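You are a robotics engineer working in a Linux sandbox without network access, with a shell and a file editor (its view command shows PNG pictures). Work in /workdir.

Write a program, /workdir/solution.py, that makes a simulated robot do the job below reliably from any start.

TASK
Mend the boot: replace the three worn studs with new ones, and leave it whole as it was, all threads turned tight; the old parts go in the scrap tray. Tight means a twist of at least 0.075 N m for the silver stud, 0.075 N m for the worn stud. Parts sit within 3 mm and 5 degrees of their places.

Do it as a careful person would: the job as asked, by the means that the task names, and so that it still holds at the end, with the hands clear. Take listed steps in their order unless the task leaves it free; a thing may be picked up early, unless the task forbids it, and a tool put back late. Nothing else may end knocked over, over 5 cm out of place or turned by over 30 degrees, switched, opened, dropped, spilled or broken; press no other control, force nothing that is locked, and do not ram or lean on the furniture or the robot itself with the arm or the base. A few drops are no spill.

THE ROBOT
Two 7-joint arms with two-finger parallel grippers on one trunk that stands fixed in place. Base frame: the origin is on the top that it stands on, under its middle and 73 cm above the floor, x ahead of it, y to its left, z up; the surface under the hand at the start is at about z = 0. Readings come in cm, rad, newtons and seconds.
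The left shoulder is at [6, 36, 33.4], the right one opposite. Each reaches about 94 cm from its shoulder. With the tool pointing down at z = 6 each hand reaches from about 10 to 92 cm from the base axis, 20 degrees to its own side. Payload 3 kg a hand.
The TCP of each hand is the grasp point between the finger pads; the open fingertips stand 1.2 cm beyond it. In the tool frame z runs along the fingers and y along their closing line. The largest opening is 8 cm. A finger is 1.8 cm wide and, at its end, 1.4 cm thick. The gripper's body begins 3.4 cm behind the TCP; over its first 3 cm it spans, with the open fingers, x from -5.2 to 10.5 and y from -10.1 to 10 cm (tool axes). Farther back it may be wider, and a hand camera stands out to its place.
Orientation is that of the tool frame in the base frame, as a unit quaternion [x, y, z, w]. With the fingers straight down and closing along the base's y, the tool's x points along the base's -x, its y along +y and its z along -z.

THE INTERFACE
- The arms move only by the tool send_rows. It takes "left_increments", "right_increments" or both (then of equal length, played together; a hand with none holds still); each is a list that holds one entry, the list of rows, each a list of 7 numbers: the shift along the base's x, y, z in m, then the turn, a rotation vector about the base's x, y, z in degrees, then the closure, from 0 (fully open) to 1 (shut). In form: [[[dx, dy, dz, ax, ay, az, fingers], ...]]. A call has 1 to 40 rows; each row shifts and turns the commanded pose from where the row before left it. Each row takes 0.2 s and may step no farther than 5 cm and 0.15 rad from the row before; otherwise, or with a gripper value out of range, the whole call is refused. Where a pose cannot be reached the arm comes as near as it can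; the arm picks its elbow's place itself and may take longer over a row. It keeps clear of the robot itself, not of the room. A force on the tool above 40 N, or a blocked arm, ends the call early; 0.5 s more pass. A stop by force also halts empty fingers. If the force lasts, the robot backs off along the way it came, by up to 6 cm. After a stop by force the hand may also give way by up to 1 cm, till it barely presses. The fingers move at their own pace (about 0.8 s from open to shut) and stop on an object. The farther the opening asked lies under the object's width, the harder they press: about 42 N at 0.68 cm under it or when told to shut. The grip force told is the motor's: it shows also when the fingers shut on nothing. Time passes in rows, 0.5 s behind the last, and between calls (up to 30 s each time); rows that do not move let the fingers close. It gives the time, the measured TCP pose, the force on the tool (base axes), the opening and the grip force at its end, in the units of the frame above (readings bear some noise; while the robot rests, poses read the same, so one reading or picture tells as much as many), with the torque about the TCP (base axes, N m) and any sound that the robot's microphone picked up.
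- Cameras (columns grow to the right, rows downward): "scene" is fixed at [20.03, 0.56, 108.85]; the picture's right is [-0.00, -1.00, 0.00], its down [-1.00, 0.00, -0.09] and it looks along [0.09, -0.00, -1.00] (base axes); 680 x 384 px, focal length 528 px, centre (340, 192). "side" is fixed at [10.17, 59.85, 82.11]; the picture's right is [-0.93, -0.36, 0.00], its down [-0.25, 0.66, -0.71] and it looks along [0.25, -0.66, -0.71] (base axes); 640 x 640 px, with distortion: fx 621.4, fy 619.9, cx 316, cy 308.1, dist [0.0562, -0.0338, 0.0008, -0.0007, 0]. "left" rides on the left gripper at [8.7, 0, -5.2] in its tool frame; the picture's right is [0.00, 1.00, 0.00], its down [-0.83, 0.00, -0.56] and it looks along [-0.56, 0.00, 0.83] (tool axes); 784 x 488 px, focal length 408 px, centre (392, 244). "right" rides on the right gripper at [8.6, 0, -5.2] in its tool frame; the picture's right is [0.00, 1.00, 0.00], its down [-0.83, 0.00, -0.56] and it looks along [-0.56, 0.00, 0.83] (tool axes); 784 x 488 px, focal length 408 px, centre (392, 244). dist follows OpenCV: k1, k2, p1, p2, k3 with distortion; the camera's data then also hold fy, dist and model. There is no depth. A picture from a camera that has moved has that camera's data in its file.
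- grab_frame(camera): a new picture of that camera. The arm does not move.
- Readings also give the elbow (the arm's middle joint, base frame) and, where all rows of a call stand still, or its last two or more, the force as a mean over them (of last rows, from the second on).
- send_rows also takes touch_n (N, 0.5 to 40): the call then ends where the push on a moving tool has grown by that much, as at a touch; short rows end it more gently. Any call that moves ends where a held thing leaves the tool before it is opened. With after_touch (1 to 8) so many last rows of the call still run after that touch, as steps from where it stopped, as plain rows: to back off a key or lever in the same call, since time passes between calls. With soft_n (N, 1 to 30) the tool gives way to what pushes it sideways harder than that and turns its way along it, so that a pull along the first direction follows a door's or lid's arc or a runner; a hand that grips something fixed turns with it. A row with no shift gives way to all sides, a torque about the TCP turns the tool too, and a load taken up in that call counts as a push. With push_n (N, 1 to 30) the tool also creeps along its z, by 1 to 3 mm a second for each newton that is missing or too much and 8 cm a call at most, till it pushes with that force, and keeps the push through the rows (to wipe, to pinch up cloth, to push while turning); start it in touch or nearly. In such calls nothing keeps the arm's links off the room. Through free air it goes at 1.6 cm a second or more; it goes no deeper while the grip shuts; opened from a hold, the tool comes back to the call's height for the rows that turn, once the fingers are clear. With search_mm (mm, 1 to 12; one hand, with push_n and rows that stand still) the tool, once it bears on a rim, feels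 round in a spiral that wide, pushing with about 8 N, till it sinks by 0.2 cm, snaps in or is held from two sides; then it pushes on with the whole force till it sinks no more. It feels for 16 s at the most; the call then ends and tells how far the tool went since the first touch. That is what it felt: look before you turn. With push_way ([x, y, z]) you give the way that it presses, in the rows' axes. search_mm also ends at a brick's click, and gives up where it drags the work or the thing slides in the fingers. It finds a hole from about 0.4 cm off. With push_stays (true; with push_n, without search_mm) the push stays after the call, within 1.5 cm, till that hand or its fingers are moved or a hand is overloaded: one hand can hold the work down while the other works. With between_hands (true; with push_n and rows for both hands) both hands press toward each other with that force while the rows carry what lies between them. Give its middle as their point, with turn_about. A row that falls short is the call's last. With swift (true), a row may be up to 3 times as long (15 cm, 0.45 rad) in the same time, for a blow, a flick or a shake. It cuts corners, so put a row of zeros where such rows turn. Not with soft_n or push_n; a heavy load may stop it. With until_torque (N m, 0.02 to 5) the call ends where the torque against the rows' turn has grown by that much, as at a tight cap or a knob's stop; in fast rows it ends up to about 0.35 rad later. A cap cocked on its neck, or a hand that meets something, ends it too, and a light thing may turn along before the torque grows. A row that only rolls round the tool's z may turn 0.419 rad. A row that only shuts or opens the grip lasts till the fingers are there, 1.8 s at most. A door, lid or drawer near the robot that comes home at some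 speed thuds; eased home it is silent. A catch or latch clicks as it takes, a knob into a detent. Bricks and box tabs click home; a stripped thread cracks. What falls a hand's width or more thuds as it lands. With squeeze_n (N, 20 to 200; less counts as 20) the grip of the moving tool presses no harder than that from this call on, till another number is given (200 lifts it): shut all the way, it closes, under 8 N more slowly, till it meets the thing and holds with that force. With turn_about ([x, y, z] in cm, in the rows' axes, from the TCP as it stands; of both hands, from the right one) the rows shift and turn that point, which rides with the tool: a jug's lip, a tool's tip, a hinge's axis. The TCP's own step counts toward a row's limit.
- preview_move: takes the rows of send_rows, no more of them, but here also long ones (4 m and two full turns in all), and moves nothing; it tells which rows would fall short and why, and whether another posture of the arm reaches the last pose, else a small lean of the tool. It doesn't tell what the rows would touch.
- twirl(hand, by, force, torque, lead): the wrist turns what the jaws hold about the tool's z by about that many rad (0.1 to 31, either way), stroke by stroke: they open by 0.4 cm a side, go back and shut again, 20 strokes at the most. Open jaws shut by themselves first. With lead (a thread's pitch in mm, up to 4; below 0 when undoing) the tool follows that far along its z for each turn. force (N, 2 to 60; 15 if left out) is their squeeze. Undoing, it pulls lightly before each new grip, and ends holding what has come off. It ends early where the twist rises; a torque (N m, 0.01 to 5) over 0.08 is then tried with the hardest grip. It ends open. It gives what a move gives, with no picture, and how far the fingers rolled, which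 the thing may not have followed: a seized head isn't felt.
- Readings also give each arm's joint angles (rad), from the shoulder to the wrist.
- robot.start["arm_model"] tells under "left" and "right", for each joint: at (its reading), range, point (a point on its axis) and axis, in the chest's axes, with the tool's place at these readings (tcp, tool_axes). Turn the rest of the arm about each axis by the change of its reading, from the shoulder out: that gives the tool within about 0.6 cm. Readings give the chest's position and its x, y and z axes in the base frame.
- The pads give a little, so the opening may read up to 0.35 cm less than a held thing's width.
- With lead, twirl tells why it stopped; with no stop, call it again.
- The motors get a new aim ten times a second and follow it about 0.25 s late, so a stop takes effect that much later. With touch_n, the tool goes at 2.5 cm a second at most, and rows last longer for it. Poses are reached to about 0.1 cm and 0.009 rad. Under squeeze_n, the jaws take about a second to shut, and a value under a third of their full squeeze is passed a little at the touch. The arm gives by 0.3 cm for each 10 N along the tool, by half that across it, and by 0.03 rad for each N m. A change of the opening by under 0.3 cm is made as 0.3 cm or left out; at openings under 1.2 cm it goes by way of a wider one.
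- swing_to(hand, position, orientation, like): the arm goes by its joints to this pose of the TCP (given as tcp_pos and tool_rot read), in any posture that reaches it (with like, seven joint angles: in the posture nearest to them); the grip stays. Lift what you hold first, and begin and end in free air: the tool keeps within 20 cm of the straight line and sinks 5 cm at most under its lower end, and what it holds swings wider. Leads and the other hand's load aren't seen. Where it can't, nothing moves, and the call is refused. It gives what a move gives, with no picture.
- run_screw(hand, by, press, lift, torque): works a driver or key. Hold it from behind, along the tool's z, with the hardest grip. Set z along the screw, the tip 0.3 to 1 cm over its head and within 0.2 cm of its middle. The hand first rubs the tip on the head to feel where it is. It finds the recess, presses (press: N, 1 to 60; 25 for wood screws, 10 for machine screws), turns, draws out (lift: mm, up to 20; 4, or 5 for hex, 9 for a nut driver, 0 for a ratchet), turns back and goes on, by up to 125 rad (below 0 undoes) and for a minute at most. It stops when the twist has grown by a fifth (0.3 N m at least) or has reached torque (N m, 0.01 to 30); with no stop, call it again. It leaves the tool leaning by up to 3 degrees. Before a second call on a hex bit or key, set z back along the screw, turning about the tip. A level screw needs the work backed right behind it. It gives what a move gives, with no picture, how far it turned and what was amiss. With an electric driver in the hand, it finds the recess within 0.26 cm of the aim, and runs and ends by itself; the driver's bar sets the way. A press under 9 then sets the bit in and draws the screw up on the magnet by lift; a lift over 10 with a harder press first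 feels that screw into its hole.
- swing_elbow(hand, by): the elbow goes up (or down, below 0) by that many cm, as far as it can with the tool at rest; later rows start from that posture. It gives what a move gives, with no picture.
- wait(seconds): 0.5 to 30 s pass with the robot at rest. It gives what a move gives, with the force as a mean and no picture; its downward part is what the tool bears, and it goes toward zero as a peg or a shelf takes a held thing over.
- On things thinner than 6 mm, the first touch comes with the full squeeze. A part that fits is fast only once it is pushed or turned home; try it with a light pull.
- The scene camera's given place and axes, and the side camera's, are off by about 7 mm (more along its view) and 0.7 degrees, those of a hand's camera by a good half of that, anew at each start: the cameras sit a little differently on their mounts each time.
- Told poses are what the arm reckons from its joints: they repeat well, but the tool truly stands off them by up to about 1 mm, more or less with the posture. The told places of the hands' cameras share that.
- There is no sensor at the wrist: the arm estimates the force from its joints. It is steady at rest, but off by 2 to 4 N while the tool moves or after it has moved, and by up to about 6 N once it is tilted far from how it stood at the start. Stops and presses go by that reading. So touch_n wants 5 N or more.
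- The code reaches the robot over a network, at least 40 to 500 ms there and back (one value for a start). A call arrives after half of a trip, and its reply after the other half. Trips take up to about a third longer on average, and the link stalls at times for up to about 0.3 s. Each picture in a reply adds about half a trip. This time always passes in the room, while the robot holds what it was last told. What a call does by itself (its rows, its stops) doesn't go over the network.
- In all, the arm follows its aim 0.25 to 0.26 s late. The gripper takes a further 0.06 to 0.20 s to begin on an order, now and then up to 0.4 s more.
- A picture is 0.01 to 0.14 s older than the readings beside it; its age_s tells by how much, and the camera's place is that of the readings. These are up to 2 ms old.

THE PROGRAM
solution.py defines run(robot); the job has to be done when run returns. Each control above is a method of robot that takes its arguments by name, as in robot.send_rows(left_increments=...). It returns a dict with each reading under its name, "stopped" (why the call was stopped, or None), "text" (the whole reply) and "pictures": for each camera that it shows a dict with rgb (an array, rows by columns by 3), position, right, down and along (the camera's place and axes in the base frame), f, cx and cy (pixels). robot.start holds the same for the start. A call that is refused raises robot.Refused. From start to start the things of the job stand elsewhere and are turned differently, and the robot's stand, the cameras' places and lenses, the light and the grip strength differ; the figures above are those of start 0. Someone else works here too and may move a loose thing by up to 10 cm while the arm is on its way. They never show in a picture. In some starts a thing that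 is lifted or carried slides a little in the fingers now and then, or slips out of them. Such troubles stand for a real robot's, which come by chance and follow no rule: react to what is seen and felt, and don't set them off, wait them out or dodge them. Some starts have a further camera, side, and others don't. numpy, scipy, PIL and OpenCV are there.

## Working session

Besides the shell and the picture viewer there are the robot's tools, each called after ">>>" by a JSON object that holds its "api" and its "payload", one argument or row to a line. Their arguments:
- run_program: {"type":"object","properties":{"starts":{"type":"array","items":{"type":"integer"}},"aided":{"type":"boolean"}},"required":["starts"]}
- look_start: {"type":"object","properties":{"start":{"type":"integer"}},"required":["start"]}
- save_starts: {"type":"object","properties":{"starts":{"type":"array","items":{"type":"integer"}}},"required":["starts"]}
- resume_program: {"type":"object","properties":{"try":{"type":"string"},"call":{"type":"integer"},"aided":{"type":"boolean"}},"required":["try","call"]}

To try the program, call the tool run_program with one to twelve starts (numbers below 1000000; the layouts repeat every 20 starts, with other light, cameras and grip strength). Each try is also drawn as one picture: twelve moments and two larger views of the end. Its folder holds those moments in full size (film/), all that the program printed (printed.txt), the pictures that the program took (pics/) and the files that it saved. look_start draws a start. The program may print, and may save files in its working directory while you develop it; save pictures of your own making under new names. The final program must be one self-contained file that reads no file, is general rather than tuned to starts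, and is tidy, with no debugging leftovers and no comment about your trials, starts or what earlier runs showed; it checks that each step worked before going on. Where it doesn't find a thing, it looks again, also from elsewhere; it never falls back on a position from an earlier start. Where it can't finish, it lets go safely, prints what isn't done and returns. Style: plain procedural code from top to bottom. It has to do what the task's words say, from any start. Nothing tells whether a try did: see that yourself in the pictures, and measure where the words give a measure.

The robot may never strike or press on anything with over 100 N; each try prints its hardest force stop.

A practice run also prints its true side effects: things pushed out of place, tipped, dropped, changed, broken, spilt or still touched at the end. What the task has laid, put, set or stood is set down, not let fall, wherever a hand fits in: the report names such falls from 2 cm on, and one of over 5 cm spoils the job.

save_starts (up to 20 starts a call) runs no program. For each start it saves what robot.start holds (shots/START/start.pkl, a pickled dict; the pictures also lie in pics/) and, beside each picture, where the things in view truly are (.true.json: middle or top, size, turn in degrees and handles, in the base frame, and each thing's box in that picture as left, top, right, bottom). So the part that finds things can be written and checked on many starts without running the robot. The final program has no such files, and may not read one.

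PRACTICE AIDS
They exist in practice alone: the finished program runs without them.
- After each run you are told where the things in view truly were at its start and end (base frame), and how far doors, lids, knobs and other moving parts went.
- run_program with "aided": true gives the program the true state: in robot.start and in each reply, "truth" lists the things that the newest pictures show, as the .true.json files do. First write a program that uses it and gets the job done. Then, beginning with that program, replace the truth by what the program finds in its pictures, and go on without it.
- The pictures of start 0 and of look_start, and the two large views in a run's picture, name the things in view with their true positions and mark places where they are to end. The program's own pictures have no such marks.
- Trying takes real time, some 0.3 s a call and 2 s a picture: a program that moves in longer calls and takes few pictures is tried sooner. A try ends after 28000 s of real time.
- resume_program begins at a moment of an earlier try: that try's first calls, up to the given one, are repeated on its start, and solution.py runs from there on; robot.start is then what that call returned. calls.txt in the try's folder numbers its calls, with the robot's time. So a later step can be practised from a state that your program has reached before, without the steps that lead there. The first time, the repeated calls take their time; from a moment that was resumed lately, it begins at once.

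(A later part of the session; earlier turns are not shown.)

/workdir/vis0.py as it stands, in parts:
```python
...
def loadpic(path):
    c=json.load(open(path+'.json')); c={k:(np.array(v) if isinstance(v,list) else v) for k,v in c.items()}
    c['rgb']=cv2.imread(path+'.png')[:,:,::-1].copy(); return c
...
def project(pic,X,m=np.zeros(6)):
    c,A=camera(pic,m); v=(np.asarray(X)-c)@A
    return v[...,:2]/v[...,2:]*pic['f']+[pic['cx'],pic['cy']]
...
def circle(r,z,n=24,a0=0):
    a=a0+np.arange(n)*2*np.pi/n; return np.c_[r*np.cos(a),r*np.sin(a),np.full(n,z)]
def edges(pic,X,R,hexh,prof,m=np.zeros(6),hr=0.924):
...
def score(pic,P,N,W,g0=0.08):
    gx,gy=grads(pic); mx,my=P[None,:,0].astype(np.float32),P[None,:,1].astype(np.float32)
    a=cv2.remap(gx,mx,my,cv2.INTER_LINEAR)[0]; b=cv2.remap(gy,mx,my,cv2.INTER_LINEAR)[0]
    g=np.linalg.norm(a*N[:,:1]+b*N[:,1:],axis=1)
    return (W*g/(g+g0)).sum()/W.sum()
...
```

View /workdir/tmp/a.png

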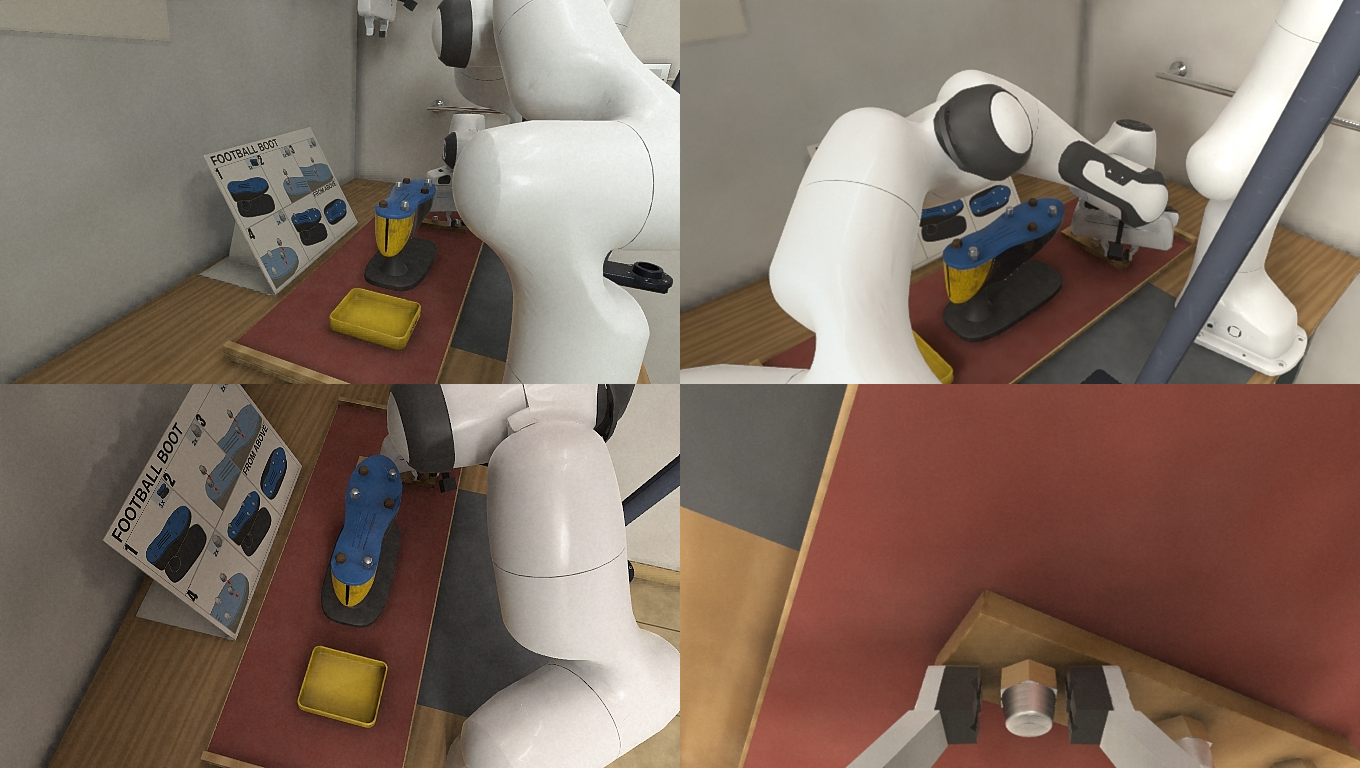

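```bash
cd /workdir; python3 - <<'EOF'
from vis0 import *
for s in (11,10,7,2,5,8):
    D=pickle.load(open(f'runs/007_start{s}/data.pkl','rb'))
    T=D[0]['truth']; w=sorted([np.array(t['centre']) for t in T if t['name']=='worn stud'],key=lambda c:-c[1])[1]; dy=w[1]+3.3
    for i in (1,5):
        pic=D[i]['pic']; out=[]
        # align by worn stud
        P,N,W=edges(pic,w-[0,0,.3],np.eye(3),.8,[(.7,1.08),(.62,1.18)])
        o=np.array(max(((x,y) for x in range(-30,31,2) for y in range(-30,31,2)),key=lambda o:score(pic,P+o,N,W)))
        for n,X in dict(worn=[31.6,-3.3,17.9],silv=[32.3,-9.1,18.5],new=[27,-24,4.2],rack=[30,-24,2.4],red=[26,-18,1.2],blue=[34.5,-6,16.7],tray=[28,21,2.5]).items():
            p=(project(pic,np.array(X)+[0,dy,0])+o*(1 if X[2]>10 else .6)).round().astype(int)
            if not(0<=p[0]<780): continue
            c=np.median(pic['rgb'][p[1]-2:p[1]+3,p[0]-2:p[0]+3].reshape(-1,3),0); out.append(f"{n} {c[0]:.0f} {c[1]/c[0]:.2f} {c[2]/c[0]:.2f}")
        print(s,i,o,' | '.join(out))
pic=loadpic('runs/004_start0/pics/030_right')
X=np.array([36.65,9.3,16.7]); c=project(pic,X); print(c)
im=cv2.resize(pic['rgb'][245:305,365:425,::-1],None,fx=10,fy=10,interpolation=cv2.INTER_CUBIC)
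for r in (.25,.5,.55):
    P=project(pic,circle(r,0,40)+X); P=P-P.mean(0)+[395,274.5]
    for p in (P-[365,245]+.5)*10: cv2.circle(im,tuple(p.round().astype(int)),2,(0,255,0),-1)
cv2.imwrite('tmp/a.png',im); print(pic['rgb'][274,383],pic['rgb'][274,395])
EOF
```

```text
11 1 [ 10 -12] worn 115 0.74 0.51 | silv 169 0.96 0.90 | new 201 0.96 0.90 | rack 173 0.79 0.51 | red 133 0.54 0.46 | blue 76 1.57 2.24 | tray 214 0.84 0.32
11 5 [10  4] worn 105 0.66 0.40 | silv 170 0.85 0.73 | new 189 0.85 0.73 | rack 170 0.69 0.41 | red 133 0.47 0.36 | blue 67 1.39 1.84 | tray 189 0.73 0.23
10 1 [-4  0] worn 101 0.74 0.52 | silv 180 0.94 0.91 | new 196 0.95 0.91 | rack 165 0.78 0.50 | red 130 0.54 0.45 | blue 60 1.55 2.32 | tray 207 0.83 0.35
10 5 [-10  16] worn 114 0.75 0.54 | silv 255 1.00 0.99 | new 234 0.96 0.90 | rack 216 0.79 0.51 | red 161 0.55 0.48 | blue 71 1.54 2.24 | tray 253 0.85 0.38
7 1 [ 2 -4] worn 117 0.74 0.51 | silv 176 0.95 0.88 | new 113 0.57 0.47 | rack 172 0.79 0.51 | red 140 0.54 0.46 | blue 71 1.59 2.27 | tray 207 0.83 0.29
7 5 [ 6 -4] worn 107 0.73 0.48 | silv 174 0.94 0.87 | new 117 0.57 0.47 | rack 182 0.77 0.49 | red 140 0.53 0.44 | blue 70 1.51 2.13 | tray 192 0.81 0.28
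2 1 [ 4 -2] worn 133 0.78 0.56 | silv 194 0.99 0.96 | new 225 0.99 0.96 | rack 203 0.82 0.53 | red 189 0.58 0.52 | blue 76 1.59 2.33 | tray 252 0.86 0.28
2 5 [4 2] worn 99 0.74 0.52 | silv 220 0.96 0.93 | new 207 0.95 0.91 | rack 210 0.78 0.51 | red 155 0.55 0.48 | blue 71 1.48 2.11 | tray 182 0.80 0.25
5 1 [-12   2] worn 154 0.73 0.51 | silv 237 0.94 0.89 | new 242 0.95 0.90 | rack 207 0.77 0.49 | red 171 0.54 0.46 | blue 94 1.53 2.15 | tray 249 0.89 0.45
5 5 [-4  6] worn 140 0.71 0.49 | silv 215 0.90 0.83 | new 227 0.90 0.83 | rack 207 0.75 0.48 | red 166 0.52 0.44 | blue 88 1.48 2.06 | tray 255 0.84 0.34
8 1 [4 2] worn 144 0.77 0.58 | silv 243 0.99 0.98 | new 163 0.86 0.80 | rack 203 0.81 0.54 | red 176 0.57 0.52 | blue 84 1.57 2.35 | tray 251 0.91 0.41
8 5 [ 6 14] worn 120 0.76 0.57 | silv 220 0.96 0.97 | new 208 0.96 0.95 | rack 208 0.79 0.55 | red 159 0.55 0.51 | blue 78 1.53 2.31 | tray 208 0.83 0.32
[390.559 277.708]
[112  79  22] [30 36 49]
```

View /workdir/tmp/a.png

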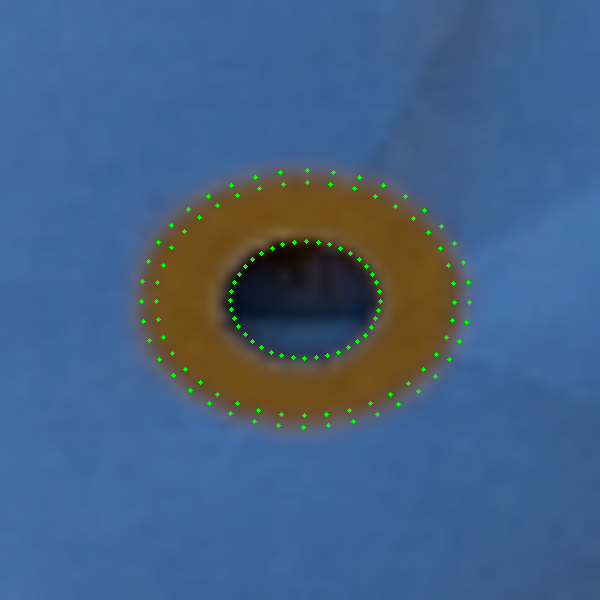

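```bash
cd /workdir; ls; cat lib0.py; cat vis0.py; cat show.sh; cat kin.py; nproc; free -g
```

```text
kin.py
lib0.py
pics
runs
shots
show.sh
solution.py
start0
tmp
vis0.py
import numpy as np, pickle
from scipy.spatial.transform import Rotation as Rot
np.set_printoptions(suppress=True)
DOWN = Rot.from_quat([0,1,0,0])
S = {}
def upd(r):
    S['r']=r
    return r
def pose(h):
    r=S['r']; return np.array(r[h+'_tcp_pos'],float), Rot.from_quat(r[h+'_tool_rot'])
def ori(yaw=0,pitch=0):
    return Rot.from_euler('z',yaw,degrees=True)*Rot.from_euler('y',pitch,degrees=True)*DOWN
def yaw_of(R):
    y=R.as_matrix()[:,1]; return np.degrees(np.arctan2(-y[0],y[1]))
def unwind(robot,yaw,g,h='right'):
    p,R=pose(h); q=S['r'][h+'_joint angles'][6]
    d=np.radians(yaw-yaw_of(R))
    d=min((d+k*2*np.pi for k in (-1,0,1)),key=lambda d:abs(q-d+0.79))
    n=int(np.ceil(abs(d)/0.3))
    if n: upd(robot.send_rows(**{h+'_increments':[[[0,0,0,0,0,float(np.degrees(d/n)),g]]*n]}))
def rows_to(h,p,R,g,step=4.0,astep=0.14):
    p0,R0=pose(h)
    d=np.array(p,float)-p0; w=(R*R0.inv()).as_rotvec()
    n=int(max(1,np.ceil(np.linalg.norm(d)/step),np.ceil(np.linalg.norm(w)/astep)))
    return [[*(d/n/100),*np.degrees(w/n),g] for _ in range(n)]
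def go(robot,h,p,R,g=0,step=4.0,**k):
    rows=rows_to(h,p,R,g,step)
    for i in range(0,len(rows),40):
        r=upd(robot.send_rows(**{h+'_increments':[[list(map(float,x)) for x in rows[i:i+40]]]},**k))
    p1,R1=pose(h)
    print('go',h,np.round(p,2),'->',p1,'rot err',np.round(np.degrees((R1*R.inv()).as_rotvec()),2),r['stopped'],'t',r['clock'],'F',r[h+'_wrist_force'],'w',r[h+'_width'],'q',r[h+'_joint angles'])
    return r
def short(r,h='right'):
    t=r['text']
    print('   |'+' | '.join(l for l in t.split('\n') if not l.startswith(('left_' if h=='right' else 'right_','chest'))))
def still(robot,h,g,n=1,**k):
    r=upd(robot.send_rows(**{h+'_increments':[[[0,0,0,0,0,0,g]]*n]},**k)); short(r,h); return r
def studs(robot):
    r=robot.grab_frame(camera='right')
    p,R=pose('right')
    print('   pic',r['pictures']['right']['position'],[ (t['name'][0],t['centre'],t['yaw'],t['tilt']) for t in r.get('truth',[]) if 'stud' in t['name'] and np.linalg.norm(np.array(t['centre'])-p)<4])
    return r
import numpy as np, cv2, json, pickle
from scipy.spatial.transform import Rotation as Rot
from scipy.ndimage import map_coordinates
from scipy.optimize import minimize, least_squares
np.set_printoptions(suppress=True,precision=3,linewidth=200)
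def loadpic(path):
    c=json.load(open(path+'.json')); c={k:(np.array(v) if isinstance(v,list) else v) for k,v in c.items()}
    c['rgb']=cv2.imread(path+'.png')[:,:,::-1].copy(); return c
def camera(pic,m=np.zeros(6)):
    A=np.array([pic['right'],pic['down'],pic['along']]).T
    return pic['position']+A@m[:3], A@Rot.from_rotvec(m[3:]).as_matrix()
def project(pic,X,m=np.zeros(6)):
    c,A=camera(pic,m); v=(np.asarray(X)-c)@A
    return v[...,:2]/v[...,2:]*pic['f']+[pic['cx'],pic['cy']]
def grads(pic):
    if 'g' not in pic:
        L=cv2.GaussianBlur(np.log(pic['rgb'].astype(np.float32)+20),(0,0),1.0)
        pic['g']=(cv2.Sobel(L,cv2.CV_32F,1,0)/8,cv2.Sobel(L,cv2.CV_32F,0,1)/8)
    return pic['g']
def circle(r,z,n=24,a0=0):
    a=a0+np.arange(n)*2*np.pi/n; return np.c_[r*np.cos(a),r*np.sin(a),np.full(n,z)]
def edges(pic,X,R,hexh,prof,m=np.zeros(6),hr=0.924):
    c,_=camera(pic,m)
    lo,hi=circle(hr,0,6)@R.T+X,circle(hr,hexh,6)@R.T+X
    pts=np.vstack([lo,hi]+[circle(r,z)@R.T+X for r,z in prof])
    hull=cv2.convexHull(project(pic,pts,m).astype(np.float32))[:,0].astype(float)
    seg=list(zip(hull,np.roll(hull,1,0)))
    l,h=project(pic,lo,m),project(pic,hi,m)
    front=[(c-(lo[i]+lo[i-1])/2)@((lo[i]+lo[i-1])/2-X)>0 for i in range(6)]
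    for i in range(6):
        if front[i]:
            seg.append((h[i],h[i-1]))
            if front[(i+1)%6]: seg.append((l[i],h[i]))
    P,N,W=[],[],[]
    for a,b in seg:
        L=np.linalg.norm(b-a)
        if L<1e-3: continue
        n=int(np.ceil(L/2)); t=(np.arange(n)+.5)/n
        P.append(a+t[:,None]*(b-a)); N.append(np.tile([(b-a)[1]/L,-(b-a)[0]/L],(n,1))); W.append(np.full(n,L/n))
    return np.vstack(P),np.vstack(N),np.concatenate(W)
def score(pic,P,N,W,g0=0.08):
    gx,gy=grads(pic); mx,my=P[None,:,0].astype(np.float32),P[None,:,1].astype(np.float32)
    a=cv2.remap(gx,mx,my,cv2.INTER_LINEAR)[0]; b=cv2.remap(gy,mx,my,cv2.INTER_LINEAR)[0]
    g=np.linalg.norm(a*N[:,:1]+b*N[:,1:],axis=1)
    return (W*g/(g+g0)).sum()/W.sum()
def overlay(pic,P,k=5,half=55):
    c=P.mean(0).round().astype(int); im=cv2.copyMakeBorder(pic['rgb'][:,:,::-1],99,99,99,99,0)
    im=cv2.resize(im[c[1]-half+99:c[1]+half+99,c[0]-half+99:c[0]+half+99],None,fx=k,fy=k,interpolation=cv2.INTER_CUBIC)
    for p in (P-c+half+.5)*k-.5: cv2.circle(im,tuple(np.round(p).astype(int)),1,(0,255,0),-1)
    return im
#!/bin/bash
# compact print of a run
sed -E 's/right_joint angles: \[([^]]*)\]/q[\1]/; s/right_elbow: \[[^]]*\] \|?//; s/left_joint angles: \[([^]]*)\]/q[\1]/; s/(right|left)_//g' $1/printed.txt
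import pickle, numpy as np
from scipy.spatial.transform import Rotation as Rot
from scipy.optimize import least_squares
np.set_printoptions(suppress=True,precision=3,linewidth=200)
d0=pickle.load(open('/workdir/shots/0/start.pkl','rb'))
def fk(h,q,model=d0['arm_model']):
    m=model[h]; R=np.eye(3); t=np.zeros(3); pts=[]
    for a,p,ax,qq in zip(m['at'],m['point'],m['axis'],q):
        pts.append(R@np.array(p)+t+[0,0,33.4])
        Rj=Rot.from_rotvec(np.array(ax)/np.linalg.norm(ax)*(qq-a)).as_matrix()
        t=t+R@(np.array(p)-Rj@np.array(p)); R=R@Rj
    return R@np.array(m['tcp'])+t+[0,0,33.4], R@np.array(m['tool_axes']).T, np.array(pts)
def ik(h,p,R,q0):
    rg=np.array(d0['arm_model'][h]['range'])
    def f(q):
        a,B,_=fk(h,q); return np.r_[a-p,20*Rot.from_matrix(B@R.T).as_rotvec(),0.01*(q-q0)]
    s=least_squares(f,np.clip(q0,rg[:,0]+1e-3,rg[:,1]-1e-3),bounds=(rg[:,0],rg[:,1]))
    return s.x,np.linalg.norm(s.fun[:6])
2
               total        used        free      shared  buff/cache   available
Mem:               3           0           3           0           0           3
Swap:              0           0           0
```

```bash
cd /workdir; cat solution.py; ls runs; ls tmp | head -50; cat shots/0/pics/000_right.true.json | head -60
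```

```text
import numpy as np, pickle
from scipy.spatial.transform import Rotation as Rot
np.set_printoptions(suppress=True)
DOWN = Rot.from_quat([0,1,0,0])
S = {}
def upd(r):
    S['r']=r
    return r
def pose(h):
    r=S['r']; return np.array(r[h+'_tcp_pos'],float), Rot.from_quat(r[h+'_tool_rot'])
def ori(yaw=0,pitch=0):
    return Rot.from_euler('z',yaw,degrees=True)*Rot.from_euler('y',pitch,degrees=True)*DOWN
def yaw_of(R):
    y=R.as_matrix()[:,1]; return np.degrees(np.arctan2(-y[0],y[1]))
def unwind(robot,yaw,g,h='right'):
    p,R=pose(h); q=S['r'][h+'_joint angles'][6]
    d=np.radians(yaw-yaw_of(R))
    d=min((d+k*2*np.pi for k in (-1,0,1)),key=lambda d:abs(q-d+0.79))
    n=int(np.ceil(abs(d)/0.3))
    if n: upd(robot.send_rows(**{h+'_increments':[[[0,0,0,0,0,float(np.degrees(d/n)),g]]*n]}))
def rows_to(h,p,R,g,step=4.0,astep=0.14):
    p0,R0=pose(h)
    d=np.array(p,float)-p0; w=(R*R0.inv()).as_rotvec()
    n=int(max(1,np.ceil(np.linalg.norm(d)/step),np.ceil(np.linalg.norm(w)/astep)))
    return [[*(d/n/100),*np.degrees(w/n),g] for _ in range(n)]
def go(robot,h,p,R,g=0,step=4.0,**k):
    rows=rows_to(h,p,R,g,step)
    for i in range(0,len(rows),40):
        r=upd(robot.send_rows(**{h+'_increments':[[list(map(float,x)) for x in rows[i:i+40]]]},**k))
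    p1,R1=pose(h)
    print('go',h,np.round(p,2),'->',p1,'rot err',np.round(np.degrees((R1*R.inv()).as_rotvec()),2),r['stopped'],'t',r['clock'],'F',r[h+'_wrist_force'],'w',r[h+'_width'],'q',r[h+'_joint angles'])
    return r
def short(r,h='right'):
    t=r['text']
    print('   |'+' | '.join(l for l in t.split('\n') if not l.startswith(('left_' if h=='right' else 'right_','chest'))))
def still(robot,h,g,n=1,**k):
    r=upd(robot.send_rows(**{h+'_increments':[[[0,0,0,0,0,0,g]]*n]},**k)); short(r,h); return r
def studs(robot):
    r=robot.grab_frame(camera='right')
    p,R=pose('right')
    print('   pic',r['pictures']['right']['position'],[ (t['name'][0],t['centre'],t['yaw'],t['tilt']) for t in r.get('truth',[]) if 'stud' in t['name'] and np.linalg.norm(np.array(t['centre'])-p)<4])
    return r
def near(r,p):
    return [ (t['name'][0],t['centre'],t['yaw'],t['tilt']) for t in r.get('truth',[]) if 'stud' in t['name'] and np.linalg.norm(np.array(t['centre'])-p)<3]
def rows(robot,h,rw,**k):
    r=upd(robot.send_rows(**{h+'_increments':[rw]},**k)); short(r,h); return r
def run(robot):
    upd(robot.start)
    go(robot,'left',[55,38,52],ori())
    go(robot,'right',[35,-5,40],ori(0,20))
    T=robot.grab_frame(camera='right')['truth']
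    new=sorted([np.array(t['centre']) for t in T if t['name']=='silver stud' and t['centre'][2]<8],key=lambda c:c[0])
    old=sorted([np.array(t['centre']) for t in T if t['name']=='silver stud' and t['centre'][2]>8],key=lambda c:c[1])
    g=1-2.6/8
    go(robot,'right',[55,-38,52],ori())
    go(robot,'left',[35,-5,30],ori(-60),g)
    n=new[0]
    go(robot,'left',[n[0],n[1],24],ori(-60),g)
    r=upd(robot.swing_elbow(hand='left',by=20)); short(r,'left')
    go(robot,'left',n+[0,0,1.5],ori(-60),g)
    rows(robot,'left',[[0,0,-0.002,0,0,0,g]]*8,touch_n=5)
    robot.grab_frame(camera='scene');robot.grab_frame(camera='left')
    go(robot,'left',[n[0],n[1],24],ori(-60),g)
    w=old[1]
    go(robot,'left',[w[0],w[1],24],ori(-120),g)
    go(robot,'left',[w[0],w[1],19],ori(-120),g)
    rows(robot,'left',[[0,0,-0.002,0,0,0,g]]*8,touch_n=5)
    rows(robot,'left',[[0,0,0.002,0,0,0,g]])
    for tq in (0.06,0.09,0.12,0.16,0.22,0.3,0.45,0.7):
        r=upd(robot.twirl(hand='left',by=1.5,force=25,lead=1.0,torque=tq)); print(tq); short(r,'left'); print(near(r,pose('left')[0]))
        if 'crack' in r['text']: break
002_start0
003_start0
004_start0
005_start0
006_start0
007_start10
007_start11
007_start2
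007_start5
007_start7
007_start8
008_start10
008_start11
008_start7
a.png
m0.png
m1.png
m2.png
m3.png
{"time_s": 0.0, "things": [{"name": "silver stud", "centre": [32.3, 9.3, 17.3], "size": [1.6, 1.8, 2.4], "yaw": -90.0, "tilt": 0, "foot_top_z": [16.1, 18.5]}, {"name": "silver stud", "centre": [27.0, -24.0, 3.0], "size": [1.6, 1.8, 2.4], "yaw": -90.0, "tilt": 0, "foot_top_z": [1.8, 4.2]}, {"name": "silver stud", "centre": [33.0, -24.0, 3.0], "size": [1.6, 1.8, 2.4], "yaw": -90.0, "tilt": 0, "foot_top_z": [1.8, 4.2]}, {"name": "silver stud", "centre": [37.5, -3.3, 17.3], "size": [1.6, 1.8, 2.4], "yaw": -90.0, "tilt": 0, "foot_top_z": [16.1, 18.5]}, {"name": "silver stud", "centre": [32.3, -9.1, 17.3], "size": [1.6, 1.8, 2.4], "yaw": -90.0, "tilt": 0, "foot_top_z": [16.1, 18.5]}, {"name": "silver stud", "centre": [39.0, -24.0, 3.0], "size": [1.6, 1.8, 2.4], "yaw": -90.0, "tilt": 0, "foot_top_z": [1.8, 4.2]}, {"name": "worn stud", "centre": [36.6, 9.3, 17.0], "size": [1.6, 1.8, 1.8], "yaw": -90.0, "tilt": 0, "foot_top_z": [16.1, 17.9]}, {"name": "worn stud", "centre": [31.6, -3.3, 17.0], "size": [1.6, 1.8, 1.8], "yaw": -90.0, "tilt": 0, "foot_top_z": [16.1, 17.9]}, {"name": "worn stud", "centre": [37.4, -9.1, 17.0], "size": [1.6, 1.8, 1.8], "yaw": -90.0, "tilt": 0, "foot_top_z": [16.1, 17.9]}, {"name": "scrap tray", "top": [32.0, 24.5, 1.6], "size": [10.4, 12.4], "yaw": -90.0}, {"name": "mounted football boot", "centre": [34.5, -0.4, 9.0], "size": [27.1, 12.4, 15.5], "yaw": -90.0, "tilt": 0, "foot_top_z": [1.2, 16.7]}, {"name": "football boot leaflet", "centre": [62.1, -0.3, 13.3], "size": [42.0, 19.3, 26.5], "yaw": -90.0, "tilt": 0, "foot_top_z": [0.0, 26.5], "box": [448, 66, 784, 356]}]}
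```

View /workdir/start0/pics/000_side.png

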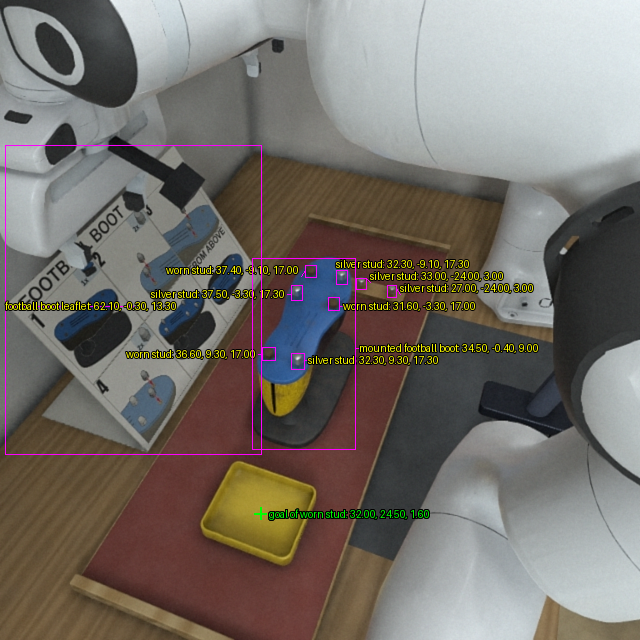

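```bash
cd /workdir; cat > tmp/sheet.py <<'E'
import pickle,cv2,numpy as np,sys
d=pickle.load(open('runs/007_start5/data.pkl','rb'))
ims=[]
for i,e in enumerate(d[:12]):
    im=e['pic']['rgb'][:,:,::-1].copy(); cv2.putText(im,f"{i} {e['tag']} {e['h']} {np.round(e['p'],1)}",(5,25),0,0.8,(0,255,0),2); ims.append(cv2.resize(im,None,fx=.6,fy=.6,interpolation=cv2.INTER_AREA))
cv2.imwrite('tmp/a.png',np.vstack([np.hstack(ims[i:i+3]) for i in range(0,12,3)]))
print(d[0]['pic'].keys())
E
python3 tmp/sheet.py; ls runs/007_start5 runs/007_start5/pics | head -60
```

```text
dict_keys(['position', 'right', 'down', 'along', 'f', 'cx', 'cy', 'age_s', 'rgb'])
runs/007_start5:
calls.txt
data.pkl
film
film.png
pics
printed.txt
solution.py

runs/007_start5/pics:
000_left.json
000_left.png
000_right.json
000_right.png
000_scene.json
000_scene.png
000_side.json
000_side.png
004_right.json
004_right.png
006_right.json
006_right.png
008_right.json
008_right.png
012_right.json
012_right.png
015_right.json
015_right.png
023_left.json
023_left.png
026_left.json
026_left.png
028_left.json
028_left.png
031_left.json
031_left.png
033_left.json
033_left.png
035_left.json
035_left.png
038_left.json
038_left.png
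043_left.json
043_left.png
044_scene.json
044_scene.png
046_left.json
046_left.png
048_left.json
048_left.png
```

View /workdir/tmp/a.png

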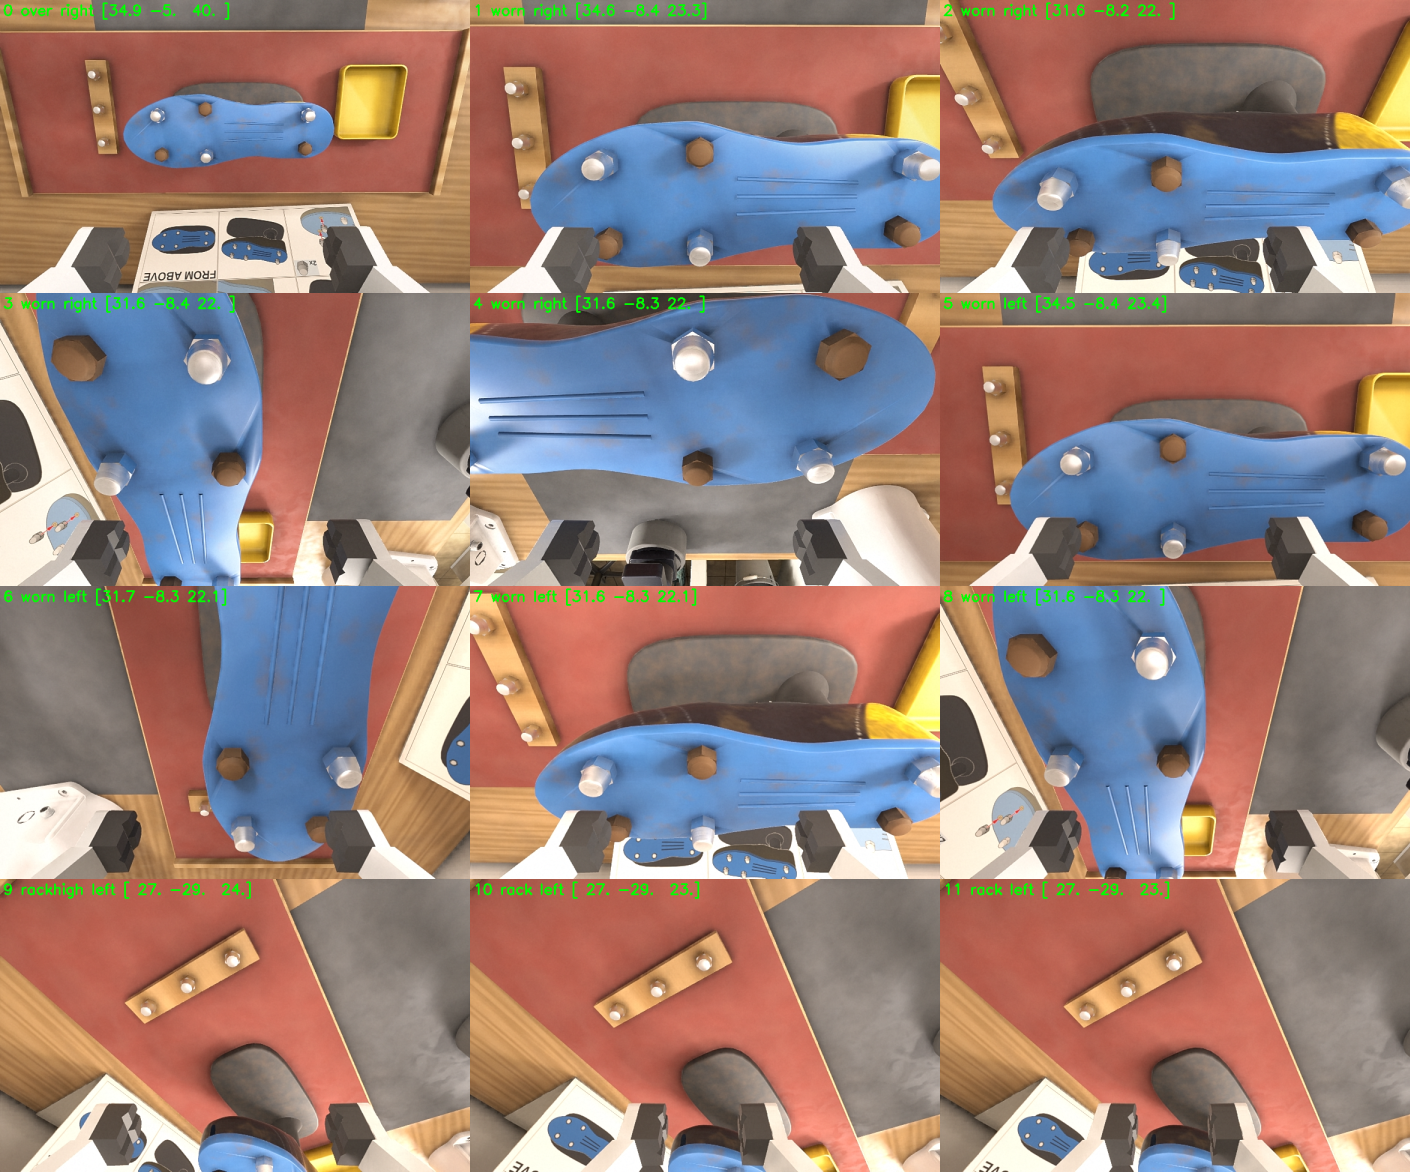

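```bash
cd /workdir; ./show.sh runs/007_start2 | cut -c1-170 | head -40; echo; ./show.sh runs/005_start0 | grep -v '^go' | cut -c1-420 | head -60
```

```text
go left [55 38 52] -> [54.98 38.04 52.  ] rot err [-0.11  0.    0.  ] None t 1.7 F [-0.2, 0.8, 0.1] w 8.01 q [0.021, -0.209, -0.056, 1.82, -0.01, 1.529, -0.031]
go right [35 -5 40] -> [34.89 -4.99 40.08] rot err [-0.07 -0.08  0.25] None t 4.2 F [1.7, -1.0, -0.7] w 8.01 q [0.311, -0.274, 0.363, 2.138, 0.3, 1.55, 0.593]
go right [34.56 -3.3  23.34] -> [34.55 -3.31 23.3 ] rot err [-0.14  0.07 -0.09] None t 5.9 F [1.3, -0.7, -0.4] w 8.01 q [0.33, -0.021, 0.41, 2.334, 0.321, 1.182, 0.565]
go right [31.6 -3.3 22. ] -> [31.59 -3.29 21.99] rot err [ 0.34 -0.11  0.11] None t 7.4 F [3.1, -0.2, 0.9] w 8.01 q [0.389, -0.257, 0.534, 2.641, 0.199, 0.726, 0.757]
go right [31.6 -3.3 22. ] -> [31.7  -3.33 22.04] rot err [-0.16  0.   -0.16] None t 10.0 F [3.4, -0.5, -0.1] w 8.01 q [0.585, -0.23, 0.328, 2.635, 0.108, 0.731, -0.742]
go right [31.6 -3.3 22. ] -> [31.62 -3.32 22.04] rot err [ 0.23 -0.34 -0.57] None t 12.8 F [1.6, 0.8, 0.0] w 8.01 q [0.771, -0.227, 0.138, 2.644, 0.044, 0.716, -2.258]
go right [ 35 -20  40] -> [ 34.89 -20.04  40.03] rot err [0.34 0.23 0.46] None t 17.6 F [2.1, 1.3, -0.4] w 8.01 q [0.307, -0.744, 0.155, 2.557, 0.113, 1.325, 0.387]
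go right [ 55 -38  52] -> [ 55.05 -38.06  52.02] rot err [-0.46 -0.34  0.  ] None t 20.0 F [1.6, -0.8, 1.1] w 8.01 q [0.133, -0.213, -0.15, 1.822, -0.038, 1.525, -0.014]
go left [40  5 40] -> [39.97  5.01 39.96] rot err [0.23 0.   0.11] None t 22.6 F [-1.5, -0.3, 2.1] w 8.01 q [0.278, -0.339, 0.414, 2.224, 0.14, 1.234, 0.625]
go left [34.56 -3.3  23.34] -> [34.61 -3.3  23.36] rot err [-0.19 -0.18 -0.31] None t 24.3 F [-0.8, 1.1, 3.5] w 8.01 q [0.349, 0.117, 0.492, 2.183, 0.29, 1.164, 0.684]
go left [31.6 -3.3 22. ] -> [31.62 -3.31 22.1 ] rot err [ 0.16  0.   -0.16] None t 27.4 F [-0.3, -0.4, -0.5] w 8.01 q [0.422, -0.08, 0.572, 2.464, 0.061, 0.749, -0.623]
go left [31.6 -3.3 22. ] -> [31.6  -3.27 21.97] rot err [-0.23  0.11  0.34] None t 30.5 F [0.3, -1.2, -0.8] w 8.01 q [0.349, -0.086, 0.646, 2.471, 0.08, 0.737, 0.939]
go left [31.6 -3.3 22. ] -> [31.58 -3.27 21.99] rot err [0.16 0.32 0.  ] None t 33.7 F [-2.3, 0.2, 0.2] w 8.01 q [-0.473, -0.522, 1.452, 2.424, 0.679, 0.913, 2.073]
go left [ 27. -24.  24.] -> [ 27.06 -23.99  23.91] rot err [ 0.13 -0.45 -0.1 ] None t 35.5 F [-0.8, 0.8, 0.2] w 8.01 q [-0.906, -0.771, 1.918, 1.789, 0.785, 1.169, 1.806]
go left [ 27.  -24.    8.5] -> [ 27.02 -24.01   8.65] rot err [-0.37  0.18 -0.1 ] None t 37.7 F [-1.2, 0.9, 0.3] w 3.04 q [-1.244, -0.777, 2.421, 1.841, 0.71, 0.798, 1.84
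go left [ 27.  -24.    8.5] -> [ 27.02 -23.96   8.59] rot err [ -0.42  -0.03 -46.83] None t 39.0 F [-0.9, -0.3, 0.7] w 3.04 q [-1.208, -0.801, 2.375, 1.838, 0.757, 0.815,
go left [ 27.  -24.    4.5] -> [ 27.02 -23.97   8.49] rot err [ -0.42  -0.03 -46.01] None t 39.8 F [-0.6, 0.2, 0.0] w 3.04 q [-1.206, -0.805, 2.374, 1.838, 0.763, 0.815, 
   |clock: 42.0 | tcp_pos: [26.98, -23.98, 6.83] | tool_rot: [-0.602, 0.799, -0.002, -0.003] | wrist_force: [-1.4, 1.1, 2.1] | wrist_torque: [0.03, -0.13, 0.17] | width: 
   |clock: 43.4 | tcp_pos: [27.0, -23.98, 6.99] | tool_rot: [-0.602, 0.799, -0.002, -0.003] | wrist_force: [-2.2, 0.1, 2.4] | wrist_torque: [0.07, -0.19, 0.17] | width: 0
[('s', [27.0, -24.0, 3.0], -90.0, 0)]
go left [ 27.   -23.98  26.99] -> [ 27.02 -23.97   7.5 ] rot err [ -0.38  -0.19 -44.7 ] None t 44.3 F [-1.1, 1.3, 1.4] w 0.0 q [-1.196, -0.838, 2.365, 1.831, 0.803, 0.815
[]
go left [31.6 -3.3 23. ] -> [31.58 -3.28 23.03] rot err [ 0.   -0.11  0.  ] None t 47.0 F [0.1, -0.8, 0.9] w 0.0 q [-0.255, -0.271, 1.25, 2.45, 0.354, 0.81, 0.733]
[]

   pic [28.04  9.39 27.4 ] [('w', [36.6, 9.4, 21.1], -90.0, 1)]
[36.66, 9.34, 22.1] [0.002, 1.0, 0.001, 0.0] [28.04  9.38 27.4 ] [0.0026 1.     0.0039] [ 0.5621  0.0017 -0.8271] [0.386, 0.169, 0.599, 2.199, -0.129, 0.805, 1.072]
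[36.66, 9.34, 22.1] [0.002, 1.0, 0.001, 0.0] [28.04  9.38 27.4 ] [0.0026 1.     0.0039] [ 0.5621  0.0017 -0.8271] [0.386, 0.169, 0.599, 2.199, -0.129, 0.805, 1.072]
[36.66, 9.34, 22.1] [0.002, 1.0, 0.001, 0.0] [28.04  9.38 27.4 ] [0.0026 1.     0.0039] [ 0.5621  0.0017 -0.8271] [0.386, 0.169, 0.599, 2.199, -0.129, 0.805, 1.072]
[36.77, 9.35, 22.07] [0.002, 1.0, 0.001, 0.0] [28.12  9.38 27.37] [0.0029 1.     0.0035] [ 0.5625  0.0013 -0.8268] [0.384, 0.171, 0.599, 2.196, -0.131, 0.806, 1.07]
[36.77, 9.35, 22.08] [0.002, 1.0, 0.001, 0.0] [28.12  9.38 27.37] [0.0028 1.     0.0036] [ 0.5626  0.0014 -0.8268] [0.384, 0.171, 0.599, 2.196, -0.131, 0.806, 1.07]
[36.77, 9.35, 22.08] [0.002, 1.0, 0.001, 0.0] [28.12  9.38 27.37] [0.0028 1.     0.0036] [ 0.5626  0.0014 -0.8268] [0.384, 0.171, 0.599, 2.196, -0.131, 0.806, 1.07]
[36.85, 9.35, 22.07] [0.002, 1.0, 0.001, 0.0] [28.24  9.35 27.37] [0.0027 1.     0.0034] [ 0.5623  0.0014 -0.827 ] [0.384, 0.173, 0.597, 2.194, -0.133, 0.806, 1.07]
[36.85, 9.35, 22.07] [0.002, 1.0, 0.001, 0.0] [28.24  9.35 27.37] [0.0026 1.     0.0035] [ 0.5624  0.0015 -0.8269] [0.384, 0.173, 0.597, 2.194, -0.133, 0.806, 1.07]
   pic [23.32 24.49 11.23] [('w', [31.9, 24.5, 5.0], -90.0, 1)]
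   |clock: 203.5 | tcp_pos: [32.0, 24.47, 3.5] | tool_rot: [-0.002, 1.0, -0.002, -0.001] | wrist_force: [-0.7, -1.2, 0.8] | wrist_torque: [0.02, -0.05, -0.03] | width: 1.52 | finger_force: 20.8 | q[0.768, 0.834, 0.431, 1.726, -0.503, 0.698, 1.463] |  right joints allow a turn about the tool's z of: [1.396, -5.411] | stopped in row 7 (right hand): the force on the tool changed by as much as was asked; the commanded po
   pic [23.36 24.46  8.76] [('w', [32.0, 24.5, 2.5], -90.0, 1)]
   |clock: 204.9 | tcp_pos: [32.0, 24.46, 3.49] | tool_rot: [-0.002, 1.0, -0.002, -0.001] | wrist_force: [-0.6, -1.0, 0.0] | mean force: [-0.65, -1.03, 0.06] | wrist_torque: [0.01, -0.05, -0.02] | width: 3.0 | finger_force: 0.0 | q[0.768, 0.834, 0.431, 1.726, -0.503, 0.698, 1.463] |  right joints allow a turn about the tool's z of: [1.396, -5.411]
   pic [23.35 24.39 13.77] []
   pic [ 24.46 -24.05  13.3 ] []
   |clock: 216.6 | tcp_pos: [33.01, -24.04, 3.78] | tool_rot: [0.0, 1.0, 0.001, 0.001] | wrist_force: [0.2, 1.0, -0.3] | mean force: [0.16, 0.89, -0.2] | wrist_torque: [-0.11, 0.02, 0.06] | width: 1.52 | finger_force: 20.4 | q[-0.033, 0.209, 0.188, 2.909, -1.005, 0.044, 1.155] |  right joints allow a turn about the tool's z of: [2.443, -5.061]
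   pic [ 24.36 -24.03   9.06] [('s', [33.0, -24.0, 3.0], -90.0, 0)]
   pic [ 24.43 -23.98  13.29] [('s', [33.0, -24.0, 7.3], -90.0, 0)]
   pic [27.93  9.24 24.69] [('s', [36.6, 9.2, 18.7], -90.0, 0)]
   |clock: 226.4 | tcp_pos: [36.58, 9.32, 18.66] | tool_rot: [0.0, 1.0, -0.002, 0.0] | wrist_force: [-0.4, 0.5, 0.5] | wrist_torque: [-0.13, -0.15, 0.0] | width: 1.52 | finger_force: 20.2 | q[-1.049, -0.473, 1.998, 2.189, 0.588, 0.838, 0.572] |  right joints allow a turn about the tool's z of: [1.745, -4.538] | stopped in row 10 (right hand): the force on the tool changed by as much as was asked; the commanded pose n
   pic [27.97  9.34 23.9 ] [('s', [36.6, 9.3, 17.9], -90.0, 0)]
   |clock: 253.7 | tcp_pos: [36.61, 9.31, 18.61] | tool_rot: [0.001, 1.0, -0.002, -0.002] | wrist_force: [-1.0, -0.7, 0.2] | mean force: [-1.02, -0.52, 0.17] | wrist_torque: [0.09, -0.11, -0.02] | width: 2.48 | finger_force: 0.1 | q[-0.932, -0.67, 1.841, 2.162, 0.819, 0.963, 0.429] |  fingers rolled: 6.283 | strokes: 3
   pic [28.01  9.34 23.88] [('s', [36.6, 9.3, 17.8], -89.0, 0)]
   |clock: 318.1 | tcp_pos: [36.6, 9.32, 18.32] | tool_rot: [0.65, 0.76, -0.001, -0.001] | wrist_force: [-0.5, -0.2, -0.1] | mean force: [-0.46, -0.15, -0.17] | wrist_torque: [-0.11, 0.03, -0.12] | width: 2.48 | finger_force: 0.0 | q[-0.873, -0.899, 1.726, 2.14, 1.035, 1.119, 1.724] |  fingers rolled: 17.104 | strokes: 6
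   pic [35.27 17.86 23.61] [('s', [36.6, 9.3, 17.5], 9.0, 0)]
   |clock: 375.4 | tcp_pos: [36.61, 9.31, 18.1] | tool_rot: [-0.625, 0.781, 0.0, -0.003] | wrist_force: [-0.7, -0.3, -0.3] | mean force: [-0.61, -0.41, -0.23] | wrist_torque: [-0.08, -0.17, -0.15] | width: 2.41 | finger_force: 0.1 | q[-1.18, -0.389, 2.14, 2.201, 0.469, 0.787, -0.7] |  fingers rolled: 9.495 | strokes: 6 | stopped: the twist at the wrist rose to the torque asked for
   pic [34.75  0.88 23.43] [('s', [36.6, 9.3, 17.3], 167.0, 0)]
   pic [34.74  0.85 26.42] [('s', [36.6, 9.3, 17.3], 167.0, 0)]
```

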